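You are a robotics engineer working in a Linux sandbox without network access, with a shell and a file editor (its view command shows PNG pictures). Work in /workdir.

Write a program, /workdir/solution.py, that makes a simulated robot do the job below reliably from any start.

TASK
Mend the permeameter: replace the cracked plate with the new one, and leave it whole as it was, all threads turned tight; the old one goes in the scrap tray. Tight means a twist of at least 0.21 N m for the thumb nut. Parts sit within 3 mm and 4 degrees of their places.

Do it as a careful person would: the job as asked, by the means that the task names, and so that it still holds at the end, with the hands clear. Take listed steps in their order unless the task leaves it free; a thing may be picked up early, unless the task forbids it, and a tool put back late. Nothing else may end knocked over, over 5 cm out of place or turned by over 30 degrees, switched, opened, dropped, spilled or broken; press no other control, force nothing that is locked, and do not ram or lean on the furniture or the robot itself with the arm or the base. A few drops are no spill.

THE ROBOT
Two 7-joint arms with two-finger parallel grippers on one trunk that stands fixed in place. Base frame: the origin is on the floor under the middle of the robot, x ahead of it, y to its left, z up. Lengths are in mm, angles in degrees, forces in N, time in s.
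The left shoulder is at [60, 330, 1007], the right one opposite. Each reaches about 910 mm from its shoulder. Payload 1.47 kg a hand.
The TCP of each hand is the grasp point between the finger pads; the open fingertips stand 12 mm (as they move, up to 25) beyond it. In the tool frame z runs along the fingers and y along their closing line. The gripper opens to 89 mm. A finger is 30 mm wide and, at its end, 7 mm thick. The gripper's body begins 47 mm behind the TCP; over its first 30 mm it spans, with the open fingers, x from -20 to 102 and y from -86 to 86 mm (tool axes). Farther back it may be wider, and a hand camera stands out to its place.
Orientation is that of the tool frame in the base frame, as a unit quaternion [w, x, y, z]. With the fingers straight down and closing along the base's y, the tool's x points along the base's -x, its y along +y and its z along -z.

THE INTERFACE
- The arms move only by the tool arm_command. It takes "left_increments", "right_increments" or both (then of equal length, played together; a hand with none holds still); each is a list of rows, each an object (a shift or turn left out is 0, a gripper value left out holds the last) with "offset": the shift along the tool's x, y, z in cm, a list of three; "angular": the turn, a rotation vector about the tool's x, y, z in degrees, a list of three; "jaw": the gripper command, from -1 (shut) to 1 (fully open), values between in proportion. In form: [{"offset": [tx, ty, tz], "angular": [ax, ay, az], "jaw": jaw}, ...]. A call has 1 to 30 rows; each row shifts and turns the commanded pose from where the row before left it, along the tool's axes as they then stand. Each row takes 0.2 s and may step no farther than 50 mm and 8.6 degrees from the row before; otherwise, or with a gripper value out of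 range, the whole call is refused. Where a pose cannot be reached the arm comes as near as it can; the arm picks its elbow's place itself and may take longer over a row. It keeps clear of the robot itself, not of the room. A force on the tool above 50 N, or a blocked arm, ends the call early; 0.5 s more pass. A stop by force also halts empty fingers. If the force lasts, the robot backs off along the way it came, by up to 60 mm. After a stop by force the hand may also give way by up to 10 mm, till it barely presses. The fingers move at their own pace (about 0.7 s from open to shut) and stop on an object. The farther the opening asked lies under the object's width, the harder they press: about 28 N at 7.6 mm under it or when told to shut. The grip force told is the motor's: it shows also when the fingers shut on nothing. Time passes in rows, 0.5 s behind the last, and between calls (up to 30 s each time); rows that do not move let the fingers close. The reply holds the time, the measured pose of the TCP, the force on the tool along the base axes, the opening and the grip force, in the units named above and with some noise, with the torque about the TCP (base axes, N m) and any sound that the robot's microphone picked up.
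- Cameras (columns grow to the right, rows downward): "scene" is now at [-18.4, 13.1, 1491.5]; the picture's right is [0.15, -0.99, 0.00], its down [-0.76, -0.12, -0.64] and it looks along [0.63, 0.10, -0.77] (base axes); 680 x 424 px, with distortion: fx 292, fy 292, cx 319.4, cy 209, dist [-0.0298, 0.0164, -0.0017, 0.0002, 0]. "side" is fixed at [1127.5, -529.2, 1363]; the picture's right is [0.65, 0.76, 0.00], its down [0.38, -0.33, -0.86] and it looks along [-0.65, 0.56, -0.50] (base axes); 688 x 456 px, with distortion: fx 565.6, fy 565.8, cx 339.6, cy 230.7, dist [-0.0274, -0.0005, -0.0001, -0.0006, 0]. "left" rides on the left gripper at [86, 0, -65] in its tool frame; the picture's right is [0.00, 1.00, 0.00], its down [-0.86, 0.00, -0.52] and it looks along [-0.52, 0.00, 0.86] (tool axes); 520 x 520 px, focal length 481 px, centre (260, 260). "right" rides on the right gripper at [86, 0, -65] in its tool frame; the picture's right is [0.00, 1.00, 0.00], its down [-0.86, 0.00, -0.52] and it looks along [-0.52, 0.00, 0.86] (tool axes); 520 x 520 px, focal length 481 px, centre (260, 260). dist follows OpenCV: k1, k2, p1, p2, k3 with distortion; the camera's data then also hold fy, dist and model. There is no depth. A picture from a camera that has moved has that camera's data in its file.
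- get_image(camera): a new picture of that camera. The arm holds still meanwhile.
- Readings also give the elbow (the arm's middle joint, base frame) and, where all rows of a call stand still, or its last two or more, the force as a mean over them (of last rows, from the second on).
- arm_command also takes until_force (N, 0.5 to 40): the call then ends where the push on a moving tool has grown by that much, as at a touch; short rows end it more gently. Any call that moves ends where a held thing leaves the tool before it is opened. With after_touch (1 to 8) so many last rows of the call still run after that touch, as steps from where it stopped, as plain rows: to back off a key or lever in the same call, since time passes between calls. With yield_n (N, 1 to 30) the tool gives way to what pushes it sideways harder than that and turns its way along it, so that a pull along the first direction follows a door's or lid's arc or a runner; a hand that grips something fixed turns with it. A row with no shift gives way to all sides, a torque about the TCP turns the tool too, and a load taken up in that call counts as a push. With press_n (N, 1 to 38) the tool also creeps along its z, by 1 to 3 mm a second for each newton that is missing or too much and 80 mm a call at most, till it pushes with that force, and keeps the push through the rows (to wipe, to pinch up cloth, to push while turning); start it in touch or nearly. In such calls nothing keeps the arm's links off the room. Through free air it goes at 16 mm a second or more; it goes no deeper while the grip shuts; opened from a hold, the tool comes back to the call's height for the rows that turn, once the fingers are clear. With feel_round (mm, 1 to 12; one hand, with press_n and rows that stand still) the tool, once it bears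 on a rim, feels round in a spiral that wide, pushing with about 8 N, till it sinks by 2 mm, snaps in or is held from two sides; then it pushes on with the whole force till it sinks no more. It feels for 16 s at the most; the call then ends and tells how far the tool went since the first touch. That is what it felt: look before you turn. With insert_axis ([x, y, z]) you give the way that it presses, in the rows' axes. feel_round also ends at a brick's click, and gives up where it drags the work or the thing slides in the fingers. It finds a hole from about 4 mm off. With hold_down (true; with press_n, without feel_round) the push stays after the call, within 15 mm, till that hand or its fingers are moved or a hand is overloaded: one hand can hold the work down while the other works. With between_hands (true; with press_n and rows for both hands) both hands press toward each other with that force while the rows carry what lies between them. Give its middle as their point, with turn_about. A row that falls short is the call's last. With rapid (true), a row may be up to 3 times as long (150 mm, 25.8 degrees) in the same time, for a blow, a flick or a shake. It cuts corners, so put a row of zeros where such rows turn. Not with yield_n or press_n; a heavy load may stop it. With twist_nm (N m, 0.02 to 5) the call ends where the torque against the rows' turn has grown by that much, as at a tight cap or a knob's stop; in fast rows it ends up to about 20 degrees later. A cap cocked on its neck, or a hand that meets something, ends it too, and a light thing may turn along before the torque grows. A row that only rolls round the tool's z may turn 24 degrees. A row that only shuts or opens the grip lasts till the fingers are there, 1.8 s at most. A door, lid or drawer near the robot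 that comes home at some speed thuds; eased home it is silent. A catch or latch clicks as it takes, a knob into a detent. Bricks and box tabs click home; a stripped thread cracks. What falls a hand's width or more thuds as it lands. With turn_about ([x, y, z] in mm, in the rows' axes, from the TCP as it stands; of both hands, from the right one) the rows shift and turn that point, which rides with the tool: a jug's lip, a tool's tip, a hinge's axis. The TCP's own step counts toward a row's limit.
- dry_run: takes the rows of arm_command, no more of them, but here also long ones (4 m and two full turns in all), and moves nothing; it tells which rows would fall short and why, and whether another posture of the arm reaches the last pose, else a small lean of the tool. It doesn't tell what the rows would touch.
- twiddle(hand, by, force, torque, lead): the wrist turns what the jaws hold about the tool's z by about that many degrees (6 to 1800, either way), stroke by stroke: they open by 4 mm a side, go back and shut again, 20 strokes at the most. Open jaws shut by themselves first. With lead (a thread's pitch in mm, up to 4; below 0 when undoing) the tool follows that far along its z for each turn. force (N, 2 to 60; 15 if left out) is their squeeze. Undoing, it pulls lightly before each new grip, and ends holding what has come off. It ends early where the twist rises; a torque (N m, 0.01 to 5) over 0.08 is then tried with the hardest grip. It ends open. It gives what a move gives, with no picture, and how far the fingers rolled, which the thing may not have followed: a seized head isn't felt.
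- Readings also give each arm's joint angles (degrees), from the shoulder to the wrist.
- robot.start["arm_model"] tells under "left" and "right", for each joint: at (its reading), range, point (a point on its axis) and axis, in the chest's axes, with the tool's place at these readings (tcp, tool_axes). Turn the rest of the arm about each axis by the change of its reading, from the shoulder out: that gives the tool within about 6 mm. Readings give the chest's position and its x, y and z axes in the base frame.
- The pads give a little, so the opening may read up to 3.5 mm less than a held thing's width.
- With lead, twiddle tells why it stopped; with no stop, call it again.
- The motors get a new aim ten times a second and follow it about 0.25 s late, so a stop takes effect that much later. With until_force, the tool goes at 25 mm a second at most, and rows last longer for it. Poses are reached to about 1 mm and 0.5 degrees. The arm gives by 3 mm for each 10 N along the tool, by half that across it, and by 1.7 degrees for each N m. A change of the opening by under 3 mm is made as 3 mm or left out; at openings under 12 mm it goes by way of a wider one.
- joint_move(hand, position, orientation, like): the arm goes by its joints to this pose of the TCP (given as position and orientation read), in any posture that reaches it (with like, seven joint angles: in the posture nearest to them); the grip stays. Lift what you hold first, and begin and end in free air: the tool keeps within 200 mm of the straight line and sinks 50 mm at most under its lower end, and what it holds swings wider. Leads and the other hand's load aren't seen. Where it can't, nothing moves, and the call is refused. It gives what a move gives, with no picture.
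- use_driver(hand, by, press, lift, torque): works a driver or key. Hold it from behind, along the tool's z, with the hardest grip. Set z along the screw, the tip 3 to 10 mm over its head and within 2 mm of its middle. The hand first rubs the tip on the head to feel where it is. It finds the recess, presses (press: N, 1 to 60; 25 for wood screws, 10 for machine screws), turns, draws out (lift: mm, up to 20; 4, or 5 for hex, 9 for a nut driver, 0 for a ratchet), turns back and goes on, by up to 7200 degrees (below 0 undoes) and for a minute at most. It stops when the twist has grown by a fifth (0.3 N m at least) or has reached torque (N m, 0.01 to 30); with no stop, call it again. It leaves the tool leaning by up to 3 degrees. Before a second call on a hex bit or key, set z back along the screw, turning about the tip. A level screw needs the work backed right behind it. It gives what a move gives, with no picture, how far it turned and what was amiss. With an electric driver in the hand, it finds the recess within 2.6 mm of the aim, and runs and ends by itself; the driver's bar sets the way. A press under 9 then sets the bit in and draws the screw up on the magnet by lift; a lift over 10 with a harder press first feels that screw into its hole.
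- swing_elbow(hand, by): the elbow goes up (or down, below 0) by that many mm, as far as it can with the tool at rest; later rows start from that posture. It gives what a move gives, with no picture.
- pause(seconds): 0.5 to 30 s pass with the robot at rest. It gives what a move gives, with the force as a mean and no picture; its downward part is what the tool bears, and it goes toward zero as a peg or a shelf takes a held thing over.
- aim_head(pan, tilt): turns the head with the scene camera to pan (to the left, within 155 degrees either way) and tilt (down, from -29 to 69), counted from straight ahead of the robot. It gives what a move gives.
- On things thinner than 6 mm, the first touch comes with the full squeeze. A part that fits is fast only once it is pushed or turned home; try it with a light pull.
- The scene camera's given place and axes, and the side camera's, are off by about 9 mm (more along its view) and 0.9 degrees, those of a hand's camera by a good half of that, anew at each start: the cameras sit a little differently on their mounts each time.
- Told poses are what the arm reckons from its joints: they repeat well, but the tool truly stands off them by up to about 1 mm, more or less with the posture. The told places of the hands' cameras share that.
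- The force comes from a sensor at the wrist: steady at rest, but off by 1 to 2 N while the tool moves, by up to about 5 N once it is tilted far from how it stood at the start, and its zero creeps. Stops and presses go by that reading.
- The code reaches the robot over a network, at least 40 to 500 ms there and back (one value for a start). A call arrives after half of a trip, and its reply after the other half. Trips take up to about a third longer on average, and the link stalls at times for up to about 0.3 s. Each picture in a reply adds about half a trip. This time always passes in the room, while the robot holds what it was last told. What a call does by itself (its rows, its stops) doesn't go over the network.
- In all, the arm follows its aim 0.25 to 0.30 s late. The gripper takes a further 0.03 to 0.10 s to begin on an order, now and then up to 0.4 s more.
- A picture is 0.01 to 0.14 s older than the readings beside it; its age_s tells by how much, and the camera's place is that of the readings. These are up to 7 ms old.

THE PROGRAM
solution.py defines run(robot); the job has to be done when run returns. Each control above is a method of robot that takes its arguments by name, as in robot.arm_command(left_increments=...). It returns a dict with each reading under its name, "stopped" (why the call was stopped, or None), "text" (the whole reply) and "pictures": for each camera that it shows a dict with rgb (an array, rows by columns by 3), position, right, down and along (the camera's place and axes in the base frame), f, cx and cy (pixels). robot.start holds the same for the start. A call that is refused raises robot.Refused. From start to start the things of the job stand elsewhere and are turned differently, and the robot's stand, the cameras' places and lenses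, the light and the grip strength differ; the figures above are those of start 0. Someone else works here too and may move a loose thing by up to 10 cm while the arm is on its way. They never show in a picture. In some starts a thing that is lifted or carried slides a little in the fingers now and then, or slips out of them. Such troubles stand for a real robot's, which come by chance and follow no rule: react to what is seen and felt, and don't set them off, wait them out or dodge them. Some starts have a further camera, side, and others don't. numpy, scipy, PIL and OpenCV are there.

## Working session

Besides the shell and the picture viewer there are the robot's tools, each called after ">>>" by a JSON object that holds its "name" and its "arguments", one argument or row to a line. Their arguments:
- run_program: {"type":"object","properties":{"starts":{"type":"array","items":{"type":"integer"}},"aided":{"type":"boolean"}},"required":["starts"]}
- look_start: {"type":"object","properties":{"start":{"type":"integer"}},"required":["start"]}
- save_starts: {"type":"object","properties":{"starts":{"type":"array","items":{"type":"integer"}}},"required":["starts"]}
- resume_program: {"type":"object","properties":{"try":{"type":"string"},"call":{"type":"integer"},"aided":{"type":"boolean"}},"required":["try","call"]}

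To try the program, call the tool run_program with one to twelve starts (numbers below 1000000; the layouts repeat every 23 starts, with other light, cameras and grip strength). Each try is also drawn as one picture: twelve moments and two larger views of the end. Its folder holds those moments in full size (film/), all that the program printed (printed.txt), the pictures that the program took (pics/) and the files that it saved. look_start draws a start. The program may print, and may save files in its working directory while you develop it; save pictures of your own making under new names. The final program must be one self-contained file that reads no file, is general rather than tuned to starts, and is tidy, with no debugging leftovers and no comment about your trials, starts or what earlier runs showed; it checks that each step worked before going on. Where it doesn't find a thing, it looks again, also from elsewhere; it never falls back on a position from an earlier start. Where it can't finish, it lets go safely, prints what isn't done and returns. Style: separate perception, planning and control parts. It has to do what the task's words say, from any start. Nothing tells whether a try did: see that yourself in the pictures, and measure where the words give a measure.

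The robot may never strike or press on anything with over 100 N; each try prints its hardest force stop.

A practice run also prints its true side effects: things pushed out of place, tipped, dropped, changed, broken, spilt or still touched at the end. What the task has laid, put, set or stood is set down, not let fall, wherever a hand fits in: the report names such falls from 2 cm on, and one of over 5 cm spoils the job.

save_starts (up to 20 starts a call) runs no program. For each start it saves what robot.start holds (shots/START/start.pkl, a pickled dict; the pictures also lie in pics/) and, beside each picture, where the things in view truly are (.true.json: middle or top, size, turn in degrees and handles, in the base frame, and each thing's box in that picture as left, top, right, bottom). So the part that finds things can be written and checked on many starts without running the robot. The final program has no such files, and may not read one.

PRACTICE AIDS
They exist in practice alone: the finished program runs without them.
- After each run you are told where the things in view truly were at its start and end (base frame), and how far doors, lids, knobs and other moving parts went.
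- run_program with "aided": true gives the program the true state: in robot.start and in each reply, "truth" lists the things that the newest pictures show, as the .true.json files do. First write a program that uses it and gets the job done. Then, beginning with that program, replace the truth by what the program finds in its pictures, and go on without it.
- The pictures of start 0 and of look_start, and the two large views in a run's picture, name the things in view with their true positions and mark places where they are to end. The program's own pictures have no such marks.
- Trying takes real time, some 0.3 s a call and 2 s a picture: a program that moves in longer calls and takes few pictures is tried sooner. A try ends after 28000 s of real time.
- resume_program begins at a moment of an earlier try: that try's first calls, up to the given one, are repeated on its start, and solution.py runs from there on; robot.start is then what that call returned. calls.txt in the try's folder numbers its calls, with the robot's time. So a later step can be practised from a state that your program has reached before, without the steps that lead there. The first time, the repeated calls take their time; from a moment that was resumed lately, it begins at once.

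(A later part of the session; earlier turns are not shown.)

```bash
cd /workdir && ls && wc -l src/* && cat build.sh && cat src/p5*
```

```text
build.sh
dev
pics
runs
shots
solution.py
src
src_v0
src_v1
src_v2
src_v3
src_v4
src_v5
start0
view
   96 src/p1_geom.py
  142 src/p2_model.py
  368 src/p3_see.py
  322 src/p4_plan.py
  240 src/p5_control.py
  439 src/p6_job.py
   88 src/x_arm.py
 1695 total
#!/bin/bash
# build.sh [final]
cd /workdir
out=""
for f in src/p[1-9]_*.py; do [ -n "$out" ] && printf '\n\n'; cat $f | sed -e '/./,$!d'; out=1; done > /tmp/sol.py
if [ "$1" != final ]; then cat dev/wrap.py >> /tmp/sol.py; [ -n "$1" ] && cat "$1" >> /tmp/sol.py; fi
python -m py_compile /tmp/sol.py && cp /tmp/sol.py solution.py && wc -l solution.py
# ======================================================================
# CONTROL
# ======================================================================

TOUCH = 3.5         # N
SNUG = 0.08         # N m
TIGHT = 0.4         # N m, nearly twice what is asked
UNDO = 0.8          # N m


class Mishap(Exception):
    """A step did not go as it should; it can be tried again."""


class OutOfReach(Mishap):
    """The arm fell short of a pose."""


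def rows_through(tools, step):
    """The rows that lead from the first pose through the others."""
    rows = []
    for here, there in zip(tools, tools[1:]):
        change = inverse(here) @ there
        shift, turn = change[:3, 3], rotvec(change[:3, :3])
        count = int(max(np.linalg.norm(shift) / step, np.linalg.norm(turn) / 8.4)) + 1
        rows += [{"offset": (rot(-k * turn / count) @ shift / count / 10).tolist(), "angular": (turn / count).tolist()} for k in range(count)]
    return rows


class Link:
    """The robot, with its latest readings."""

    def __init__(self, robot):
        self.robot, self.readings = robot, robot.start

    def call(self, name, **arguments):
        try:
            self.readings = getattr(self.robot, name)(**arguments)
        except self.robot.Refused as refusal:
            raise Mishap(f"the robot refused: {refusal}") from refusal
        return self.readings

    def picture(self, camera):
        return self.robot.get_image(camera=camera)["pictures"][camera]

    def look_from_head(self, pan):
        self.call("aim_head", pan=pan, tilt=48)
        return Picture(self.picture("scene"))


class Hand:
    """One arm with its gripper and camera. `load` is the part in its fingers and `held` that part's pose there."""

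    def __init__(self, link, side, bench):
        self.link, self.side, self.bench = link, side, bench
        self.aim, self.resting, self.strained = self.pose, False, False
        self.posture = [*self.read("joint angles")[:6].tolist(), 0.0]
        self.mount, self.cast, self.calibrated = np.eye(4), None, False
        self.load, self.held = None, None

    def read(self, name):
        return np.array(self.link.readings[f"{self.side}_{name}"], float)

    @property
    def pose(self):
        w, x, y, z = self.read("orientation")
        return pose(self.read("position"), Rotation.from_quat([x, y, z, w]).as_matrix())

    @property
    def roll(self):
        return 180 + self.read("joint angles")[6] * (1 if self.side == "left" else -1)

    @property
    def opening(self):
        return float(self.read("grip_width"))

    def grips(self, part):
        return part.width - 5 < self.opening < part.width + 3 and self.read("gripper_force") > 5

    def play(self, rows, **options):
        """Run the rows; tells why they were stopped, if they were."""
        self.resting = False
        for first in range(0, len(rows), 30):
            batch = rows[first:first + 30]
            reply = self.link.call("arm_command", **{f"{self.side}_increments": batch}, **options)
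            short = "out of reach" in reply["text"]
            for row in batch:
                self.aim = self.aim @ pose(10 * np.array(row.get("offset", [0, 0, 0])), rot(row.get("angular", [0, 0, 0])))
            if reply["stopped"] or short or "press_n" in options:
                self.aim = self.pose
            if self.load and not self.grips(self.load):
                lost = self.let_go()
                raise Mishap(f"the {lost.name} slipped out of the fingers")
            if short:
                self.strained = True
                raise OutOfReach("a pose was out of reach")
            if reply["stopped"]:
                return reply["stopped"]
        return None

    def follow(self, tools, step):
        stopped = self.play(rows_through([self.aim, *tools], step))
        if stopped:
            raise Mishap(f"the arm was stopped: {stopped}")

    def move(self, target, step=30.0):
        self.follow(way(self.side, self.roll, [self.aim, target], step, 8.0)[1:], step)

    def carry(self, goal):
        self.follow(self.bench.plan_carry(self.side, self.roll, self.load, self.held, self.aim, goal), 15.0)

    def feel(self, target, step=1.0, force=TOUCH):
        """Move toward a pose; tells whether something was touched on the way."""
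        return self.play(rows_through(way(self.side, self.roll, [self.aim, target], step, 8.0), step), until_force=force) is not None

    def approach(self, target):
        if self.feel(target, 4.0, TOUCH + 1.5):
            raise Mishap("something is in the hand's way")

    def trim(self, target):
        """Take out most of what the arm has fallen short of a pose."""
        for _ in range(4):
            self.play([{}])
            error = inverse(self.pose) @ target
            shift, turn = error[:3, 3], rotvec(error[:3, :3])
            if np.linalg.norm(shift[:2]) < 0.45 and abs(shift[2]) < 1.0 and np.linalg.norm(turn) < 0.5:
                break
            self.move(self.aim @ pose(0.6 * shift, rot(0.6 * turn)))
        self.aim = target

    def rise(self):
        if self.aim[2, 3] < self.bench.level + TRAVEL_HEIGHT - 12:
            self.move(aloft(self.side, self.aim, self.bench.level), 20.0)

    def hover(self, target):
        self.rise()
        self.move(aloft(self.side, target, self.bench.level))

    def rest(self):
        if not self.resting:
            self.hover(rest_pose(self.side, self.roll))
            self.resting = True

    def unwind(self):
        """An arm that has fallen short may have run into a joint's limit: lift it, and give it back its first posture."""
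        self.aim = self.pose
        with suppress(OutOfReach):
            self.move(raised_to(self.side, self.aim, max(self.aim[2, 3], self.bench.level + TRAVEL_HEIGHT + 120)), 20.0)
        if self.pose[2, 3] > self.bench.level + TRAVEL_HEIGHT + 60:
            tool = rest_pose(self.side, 180)
            self.link.call("joint_move", hand=self.side, position=tool[:3, 3].tolist(), like=self.posture,
                           orientation=np.roll(Rotation.from_matrix(tool[:3, :3]).as_quat(), 1).tolist())
        self.aim, self.strained = self.pose, False

    def jaws(self, opening):
        self.play([{"jaw": float(np.clip(2 * opening / WIDE_OPEN - 1, -1, 1))}])

    def shut_on(self, part):
        self.jaws(part.width - 15)
        if not self.grips(part):
            raise Mishap(f"the fingers closed to {self.opening:.0f} mm, not on the {part.name}")

    def let_go(self):
        """Open the fingers; the part is then thought to stand where it was held."""
        part, self.load = self.load, None
        place = self.pose @ self.held
        part.place = self.bench.standing(part, upright(place[:3, 3], yaw_of(place)))
        self.bench.loose.append(part)
        self.jaws(part.opening)
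        return part

    def look(self):
        self.play([{}])
        picture = Picture(self.link.picture(self.side), self.pose[:3, 3], self.opening, self.mount, self.cast)
        self.cast = picture.cast
        return picture

    def check_hold(self):
        """See how the part sits in the fingers; tells how far that is from how it was thought to."""
        before, seen = self.held, find_in_hand(self.look(), self.load.shape, self.held)
        self.held = before if seen is None else seen
        return np.linalg.norm(self.held[:3, 3] - before[:3, 3])

    def touch_down(self, tool, margin):
        """Come down gently on what should be met at this pose; tells how far above it that was."""
        self.approach(shifted(tool, margin * UP))
        if not self.feel(shifted(tool, -margin * UP)):
            raise Mishap("there was nothing to be felt below")
        self.play([{}])
        self.aim = self.pose
        return self.aim[2, 3] - tool[2, 3]

    def put_down(self, tool):
        """Lower the held part till it stands, and leave it there."""
        if self.touch_down(tool, 11.0) > 8:
            raise Mishap(f"the {self.load.name} came down on something")
        self.let_go()
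        self.move(shifted(self.aim, 20 * UP), 8.0)
        self.rise()

    def ease_in(self, tool):
        """Lower the held part along its guides; tells whether it has come down to this pose.

        If it catches, it is pressed lightly, and then felt round. A part that slides in the fingers ends a little early.
        """
        if not self.feel(shifted(tool, -4 * UP), 1.3):
            return False
        for allowance, options in ((3.0, {}), (6.0, {"feel_round": 3})):
            if self.pose[2, 3] > tool[2, 3] + allowance:
                self.play([{}] * 10, press_n=8, **options)
        return self.pose[2, 3] < tool[2, 3] + 6.0

    def grasp(self, part, tool, floor):
        """Grip a part from above. A thin one is gripped at a height felt from the floor beside it."""
        if part.thin:
            low = part.tips - floor + (fingertip(part.width) - fingertip(part.opening)) * abs(tool[2, 2])
            error = self.touch_down(shifted(tool, -low * UP), 5.0)
            if error > 4:
                raise Mishap(f"the fingers came down on something beside the {part.name}")
            tool = shifted(tool, error * UP)
            self.move(tool)
        else:
            self.approach(tool)
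        self.shut_on(part)

    def twiddle(self, nut, seat, by, torque):
        """Turn a nut on the post over its seat; tells why that ended early, if it did."""
        calls, raised = int(np.ceil(abs(by) / 900)), nut.place[2, 3] - seat[2]
        for _ in range(calls):
            point = seat + np.clip(raised, 0, THREAD_TRAVEL) * UP
            tool = tool_over(self.side, nut, nominal_hold(nut), point, yaw_and_swing(self.aim)[0])
            self.move(tool)
            self.trim(tool)
            reply = self.link.call("twiddle", hand=self.side, by=float(by / calls), force=15 if by > 0 else 25, torque=torque,
                                   lead=float(np.copysign(PITCH, by)))
            self.aim = self.pose
            if reply["stopped"]:
                return reply["stopped"]
            raised -= reply["fingers rolled"] / 360 * PITCH
        return ""
```

```bash
cd /workdir && cat src/p6*
```

```text
# ======================================================================
# THE JOB
# ======================================================================

TRIES = 6
LOOSE = 1.3     # how far over the head the nuts stand before they are tightened


class Job:
    """The steps of the repair. Each goes by what is seen, so that it can be begun again after a mishap."""

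    def __init__(self, robot):
        self.link, self.bench = Link(robot), Bench()
        self.hands = {side: Hand(self.link, side, self.bench) for side in SHOULDER}
        self.main = self.active = self.hands["left"]    # the hand that works on the cell, and the one now at work

    def steps(self):
        bench = self.bench
        return ([("find the cell, the new plate and the scrap tray", self.survey, ()),
                 ("slide the cell within reach", self.draw_near, ())]
                + [(f"take off the {part.name}", self.take_off, (part,)) for part in (*bench.nuts, bench.head, bench.ring)]
                + [("put the cracked plate in the scrap tray", self.scrap, (bench.old_plate,))]
                + [(f"put on the {part.name}", self.put_on, (part,)) for part in (bench.new_plate, bench.ring, bench.head, *bench.nuts)]
                + [("tighten the thumb nuts", self.clamp, ())])

    def attempt(self, step, *parts):
        for done in range(TRIES):
            try:
                if done:
                    self.recover(*parts)
                step(*parts)
                return True
            except Mishap as mishap:
                print(f"  {mishap}")
        return False

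    def recover(self, part=None):
        """Empty the hand, and see whether the part has ended up on the cell or on the bench."""
        hand = self.active
        hand.aim = hand.pose
        if not hand.load and hand.read("gripper_force") > 5:
            hand.jaws(hand.opening + 14)
        for arm in self.hands.values():
            if arm.strained:
                arm.unwind()
        if hand.load:
            hand.check_hold()
            self.park(hand)
        hand.rise()
        if part and (part in self.bench.stack or span(part.place[:3, 3], self.bench.cell.place[:3, 3]) < SEARCH_REACH):
            self.inspect(part)
        if part in self.bench.loose:
            self.search(part)

    def stand_down(self):
        self.attempt(self.recover)
        for hand in self.hands.values():
            self.attempt(hand.rest)

    def use(self, hand):
        if hand is not self.active:
            self.active.rest()
            self.active = hand
        return hand

    def hand_for(self, part, point):
        """The hand to work at a point: the main one, unless the other has to lean much less."""
        return min(self.hands.values(), key=lambda hand: (lean_needed(hand.side, part, point) + 10 * (hand is not self.main),
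                                                          span(point, SHOULDER[hand.side])))

    # ------------------------------------------------------------------ looking

    def clues(self, part):
        """Rough places for a thing: where it was, then from the head's camera, then from high over the bench."""
        bench, middle = self.bench, np.array([650.0, 0.0, self.bench.level])
        if part.place is not None:
            yield part.place
        for pan in (0, 25, -25):
            self.active.rest()
            picture = self.link.look_from_head(pan)
            picture.screens += bench.screens(part)
            yield from (place for _, place in blobs(picture, part.shape, bench.level, middle, 500))
        for side, heading in itertools.product(SHOULDER, (-20, 10, -45)):
            point = at_height(pose(SHOULDER[side] + 650 * direction(heading if side == "left" else -heading)), bench.level)[:3, 3]
            for picture in self.views(self.hands[side], [view_pose(side, point, bench.level, 400, 180)], part):
                yield from (place for _, place in blobs(picture, part.shape, bench.level, point, 300))

    def look_for(self, hand, sought):
        """A picture in which the other known things are marked."""
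        picture = hand.look()
        picture.screens += self.bench.screens(sought)
        if sought is not self.bench.cell:
            picture.screens.append(self.bench.cell_solid())
        return picture

    def views(self, hand, tools, sought):
        """Pictures from those of the poses that the arm reaches."""
        for tool in (tool for tool in tools if tool is not None):
            try:
                self.use(hand).hover(tool)
            except OutOfReach:
                continue
            yield self.look_for(hand, sought)

    def sight(self, hand, picture, part, expected):
        """Note where the picture shows a thing on the bench; tells whether it does."""
        bench, depth = self.bench, 0.3 if hand.calibrated else 12
        place = find(picture, part.shape, bench.standing(part, expected), SEARCH_REACH, depth, lambda point: bench.may_stand(part, point))
        if place is not None:
            part.place = bench.standing(part, place)
        return place is not None

    def search(self, part):
        for clue in self.clues(part):
            point = apply(at_height(clue, self.bench.level), part.shape.level * UP)
            outlooks = ((320, 180), (380, 120), (380, 240)) if clue is part.place else ((300, 180),)
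            tools = {hand: [view_pose(side, point, self.bench.level, *outlook) for outlook in outlooks] for side, hand in self.hands.items()}
            hand = min(tools, key=lambda h: (tools[h][0] is None, span(point, SHOULDER[h.side]) - 200 * h.calibrated))
            if any(self.sight(hand, picture, part, clue) for picture in self.views(hand, tools[hand], part)):
                return
        raise Mishap(f"the {part.name} is nowhere to be seen")

    def calibrate(self, hand, part):
        """Find how the camera sits on the hand, by looking at a thing from all round; gives the pictures."""
        pictures, places, hand.mount = [], [], np.eye(4)
        tools = views_all_round(hand.side, apply(part.place, part.shape.level * UP), self.bench.level, hand.roll > 180)
        for picture in self.views(hand, tools, part):
            place = find(picture, part.shape, part.place, 60, 12)
            if place is not None:
                pictures.append(picture)
                places.append(place)
        fit = calibrate(pictures, places, part.shape) if len(pictures) >= 3 else None
        if fit is None or fit.support < 0.75:
            self.search(part)
            raise Mishap(f"the views of the {part.name} did not agree")
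        hand.mount, part.place, hand.calibrated = fit.mount, fit.place, True
        return pictures

    def correct_height(self, hand, part, error):
        """What the camera took for a thing's height was low by this much; so the camera sits higher on the hand."""
        hand.mount = inverse(CAMERA) @ shifted(CAMERA @ hand.mount, [0, 0, -error])
        part.place = shifted(part.place, error * UP)

    def over_seat(self, part):
        """Hover over a part's seat and take the cell's place anew; gives the picture."""
        bench, hand = self.bench, self.use(self.main)
        others = [p for p in bench.stack if p is not part]
        stacks = [others + [part], others][::1 if part in bench.stack else -1]
        for _ in range(3):
            hand.hover(bench.plan_cell(hand.side, part, bench.seat_of(part)[:3, 3]))
            hand.jaws(part.opening)
            picture = hand.look()
            picture.screens += bench.screens(part)
            before, place = bench.cell.place, find_cell(picture, stacks, bench.cell.place)
            if place is None:
                bench.cell.shape = cell_shape(stacks[0])
                self.search(bench.cell)
                self.use(hand)
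            else:
                bench.cell.place = at_height(place, bench.level)
            if place is not None and span(place[:3, 3], before[:3, 3]) < 15:
                picture.screens.append((bench.cell.place, cell_shape(others).prisms))
                return picture
        raise Mishap("the cell could not be made out")

    def inspect(self, part):
        """See whether a part is on the cell, and note it; tells whether it sits in its seat."""
        bench, picture = self.bench, self.over_seat(part)
        place = find_on_cell(picture, part, bench.seat_of(part))
        here, there = (bench.loose, bench.stack) if place is None else (bench.stack, bench.loose)
        if part in there:
            there.remove(part)
            here.append(part)
        if place is None:
            part.place = bench.cell.place if part.place is None else part.place
            return False
        part.place, error = place, inverse(bench.seat_of(part)) @ place
        return np.linalg.norm(error[:2, 3]) < 2.2 and abs(error[2, 3]) < 2.2 and tilt_of(error) < 3

    def height_of(self, nut):
        """How far a nut is seen to stand over its seat."""
        self.inspect(nut)
        if nut not in self.bench.stack:
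            raise Mishap("the thumb nut is not on its post")
        return nut.place[2, 3] - self.bench.seat_of(nut)[2, 3]

    # ------------------------------------------------------------------ moving things about the bench

    def line_up(self, hand, part, leans):
        """Bring the hand close over a part on the bench, looking at it from high up and again from there; gives hold and pose."""
        looks = 0
        for _ in range(7):
            plan = self.bench.plan_grip(hand.side, part, leans)
            if plan is None:
                raise Mishap(f"the {part.name} lies where this hand can't grip it")
            if looks == 2:
                return plan
            self.use(hand).hover(plan[1])
            if looks:
                hand.move(shifted(plan[1], 55 * UP), 20.0)
            before = part.place
            if self.sight(hand, self.look_for(hand, part), part, before):
                looks = looks + 1 if span(before[:3, 3], part.place[:3, 3]) < (30, 6)[looks] else 0
            else:
                self.search(part)
                looks = int(looks == 0 and span(before[:3, 3], part.place[:3, 3]) < 30)
        raise Mishap(f"the {part.name} does not stay where it is seen")

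    def pick(self, hand, part, leans):
        """Grip a part on the bench, lift it a little and see that it is held well."""
        if not hand.calibrated:
            self.calibrate(hand, part)
            self.correct_height(hand, part, self.bench.standing(part, part.place)[2, 3] - part.place[2, 3])
        hand.jaws(part.opening)
        held, tool = self.line_up(hand, part, leans)
        hand.grasp(part, tool, 0.0)
        self.bench.loose.remove(part)
        hand.load, hand.held, gripped = part, held, hand.aim
        hand.move(shifted(gripped, 12 * UP), 4.0)
        if hand.check_hold() > 3:
            hand.put_down(gripped)
            raise Mishap(f"the {part.name} was not held well")

    def park(self, hand, taker=None):
        plan = self.bench.plan_parking(hand.side, hand.load, hand.held, (taker or hand).side)
        if plan is None:
            raise Mishap(f"there is no room to put the {hand.load.name} down")
        try:
            hand.carry(plan[0])
            hand.put_down(plan[0])
        except Mishap:
            self.bench.rule_out(plan[1])
            raise

    def fetch(self, hand, part, leans):
        """Get a part from the bench into this hand; one that is too far for that is first put down nearer."""
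        if self.bench.plan_grip(hand.side, part, leans) is None:
            helper = self.use(self.hand_for(part, part.place[:3, 3]))
            self.pick(helper, part, LEANS)
            self.park(helper, hand)
        self.pick(self.use(hand), part, leans)

    # ------------------------------------------------------------------ work on the cell

    def grip_on_cell(self, part):
        """The pose in which to grip a part where it was last seen on the cell."""
        return self.bench.plan_cell(self.main.side, part, part.place[:3, 3])

    def slide(self, goal):
        """Slide the whole cell by the bar of its head, taking a little of its weight."""
        bench, hand = self.bench, self.main
        if not self.inspect(bench.head):
            raise Mishap("the head is not in its seat")
        hand.grasp(bench.head, self.grip_on_cell(bench.head), 0.0)
        end = goal @ inverse(bench.cell.place) @ hand.aim
        hand.move(shifted(hand.aim, 2.5 * UP), 1.0)
        hand.move(shifted(end, 2.5 * UP), 2.0)
        for _ in range(3):
            hand.move(shifted(hand.aim, 0.7 * (end - hand.pose)[:3, 3] * [1, 1, 0]), 1.0)
        hand.move(at_height(hand.aim, end[2, 3]), 1.0)
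        hand.jaws(bench.head.opening)
        bench.cell.place = goal
        self.inspect(bench.head)

    def turn(self, nut, by, torque):
        """Turn a nut that has just been looked at; tells why that ended early, if it did."""
        self.main.approach(self.grip_on_cell(nut))
        return self.main.twiddle(nut, self.bench.seat_of(nut)[:3, 3], by, torque)

    def take_out(self, part):
        """Lift a part off the cell, straight up till it is clear of what guides it."""
        bench, hand = self.bench, self.main
        self.inspect(part)
        if part not in bench.stack:
            raise Mishap(f"the {part.name} is not on the cell")
        if part.shape is not NUT:
            hand.grasp(part, self.grip_on_cell(part), bench.level + BASE_TOP - part.place[2, 3])
        elif "come off" in self.turn(part, -4500, UNDO):
            hand.shut_on(part)
        else:
            raise Mishap("the thumb nut has not come off its thread")
        gripped = hand.aim
        clear = bench.level + part.entry + 9 + nominal_hold(part)[2, 3]
        if hand.feel(raised_to(hand.side, gripped, max(clear, gripped[2, 3])), 2.0, 10.0) and hand.grips(part):
            hand.move(gripped, 2.0)
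            raise Mishap(f"the {part.name} sticks")
        bench.stack.remove(part)
        hand.load, hand.held = part, nominal_hold(part)
        hand.check_hold()

    def insert(self, part):
        """Lower the held part into its seat; a nut only as far as the start of its thread."""
        bench, hand = self.bench, self.main
        seat = shifted(bench.seat_of(part), THREAD_TRAVEL * UP * (part.shape is NUT))
        entry = at_height(seat, bench.level + part.entry + 4)
        hand.carry(bench.plan_cell(hand.side, part, entry[:3, 3], hand.held))
        hand.check_hold()
        if tilt_of(hand.held) > 2:
            raise Mishap(f"the {part.name} sits askew in the fingers")
        above = bench.plan_cell(hand.side, part, entry[:3, 3], hand.held)
        hand.approach(above)
        hand.trim(above)
        if not hand.ease_in(shifted(above, (seat - entry)[:3, 3])):
            hand.feel(above, 2.0, 10.0)
            raise Mishap(f"the {part.name} does not go down into its seat")
        bench.loose.remove(hand.let_go())
        bench.stack.append(part)
        part.place = seat

    def settle(self, part):
        """Tells whether a part sits in its seat; a nut is first turned till it stands just clear of the head."""
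        if part.shape is not NUT:
            return self.inspect(part)
        for _ in range(7):
            excess = self.height_of(part) - LOOSE
            if abs(excess) < 0.8:
                return True
            self.turn(part, 360 * excess / PITCH, SNUG if excess > 0 else UNDO)
        return False

    def tighten(self, nut, torque):
        """Turn a nut till a fresh grip no longer moves it. Hard turns are kept short, or they might wind the cell round."""
        for _ in range(6):
            self.height_of(nut)
            if "torque asked" in self.turn(nut, 150 if torque > SNUG else 900, torque) and self.link.readings["fingers rolled"] < 60:
                return
        raise Mishap("a thumb nut has not become tight")

    # ------------------------------------------------------------------ the steps

    def survey(self):
        bench, cell = self.bench, self.bench.cell
        for hand in self.hands.values():
            if not hand.resting:
                hand.move(aloft(hand.side, hand.aim, SHOULDER[hand.side][2] - 80))
                hand.rest()
        overview, middle = self.link.look_from_head(0), np.array([650.0, 0.0, bench.level])
        rough = {part: next(iter(blobs(overview, part.shape, bench.level, middle, 500)), (0, None)) for part in (cell, *bench.loose)}
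        if cell.place is None:
            cell.place = rough[cell][1]
            self.search(cell)
        self.main = max(self.hands.values(), key=lambda hand: nut_slack(hand.side, cell.place))
        hand = self.use(self.main)
        hand.jaws(WIDE_OPEN)
        pictures = self.calibrate(hand, cell)
        hand.jaws(bench.head.opening)
        tool = bench.plan_cell(hand.side, bench.head, apply(cell.place, bench.head.seat))
        tool = at_height(tool, cell.place[2, 3] + bench.head.seat[2] + HEAD_DISC_TOP + fingertip(hand.opening))
        hand.hover(tool)
        error = hand.touch_down(tool, 6.0)
        hand.rise()
        if abs(error) > 4.5:
            raise Mishap("the cell is not as high as it seemed")
        self.correct_height(hand, cell, error)
        bench.level = cell.place[2, 3]
        for picture in pictures:
            picture.camera = picture.told @ hand.mount
        if rough[cell][1] is not None and span(rough[cell][1][:3, 3], cell.place[:3, 3]) < 80:
            overview.camera = overview.told = shifted(overview.camera, cell.place[:3, 3] - rough[cell][1][:3, 3])
        for part in bench.loose:
            found = [find_whole(picture, part.shape, cell.place, 400) for picture in pictures]
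            found += [place for score, place in blobs(overview, part.shape, bench.level, middle, 500, 1) if score > 0.6]
            part.place = next((at_height(place, bench.level) for place in found if place is not None), None)
            if part.place is None:
                self.search(part)
        bench.chart(pictures, overview)

    def draw_near(self):
        if nut_slack(self.main.side, self.bench.cell.place) < LEAST_SLACK:
            self.slide(drawn_near(self.main.side, self.bench.cell.place))
            if nut_slack(self.main.side, self.bench.cell.place) < LEAST_SLACK:
                raise Mishap("the cell is still too far off")

    def take_off(self, part):
        if part in self.bench.stack:
            self.take_out(part)
            self.park(self.main)

    def scrap(self, plate):
        bench = self.bench
        self.search(bench.tray)
        if plate in bench.stack or not bench.in_tray(plate.place[:3, 3]):
            point = bench.tray.place[:3, 3]
            hand = self.hand_for(plate, point)
            lean = lean_needed(hand.side, plate, point)
            if plate in bench.stack:
                self.take_out(plate)
                if hand is not self.main or lean > 12:
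                    self.park(self.main, hand)
            if not hand.load:
                self.fetch(hand, plate, [angle for angle in LEANS if angle >= min(lean, LEANS[-1])])
            plan = bench.plan_scrap(hand.side, hand.held)
            if plan is None:
                raise Mishap("the scrap tray is out of this hand's reach")
            hand.carry(plan[1])
            hand.put_down(plan[1])
            self.search(bench.tray)
            self.search(plate)
        if not bench.in_tray(plate.place[:3, 3]):
            raise Mishap("the cracked plate is not in the scrap tray")
        bench.loose.remove(plate)

    def put_on(self, part):
        if part in self.bench.stack:
            if self.settle(part):
                return
            self.take_off(part)
        self.over_seat(part)
        self.fetch(self.main, part, [0])
        self.insert(part)
        if not self.settle(part):
            raise Mishap(f"the {part.name} does not sit in its seat")

    def clamp(self):
        """Tighten the nuts by turns, since one tightened alone tips the head and jams the other."""
        first, second = sorted(self.bench.nuts, key=lambda nut: nut.place[2, 3])
        self.put_on(first)
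        self.put_on(second)
        self.tighten(second, SNUG)
        self.height_of(second)
        self.turn(second, -120, UNDO)
        self.tighten(first, SNUG)
        for nut in (second, first) * 2:
            self.tighten(nut, TIGHT)
        if max(abs(self.height_of(nut)) for nut in (first, second)) > 1.8:
            raise Mishap("the head is not clamped level")


def run(robot):
    job = Job(robot)
    steps = job.steps()
    while steps:
        what, step, parts = steps[0]
        print(what)
        if not job.attempt(step, *parts):
            break
        steps.pop(0)
    job.stand_down()
    print("Not done: " + "; ".join(what for what, _, _ in steps) if steps else "The permeameter is mended.")
```

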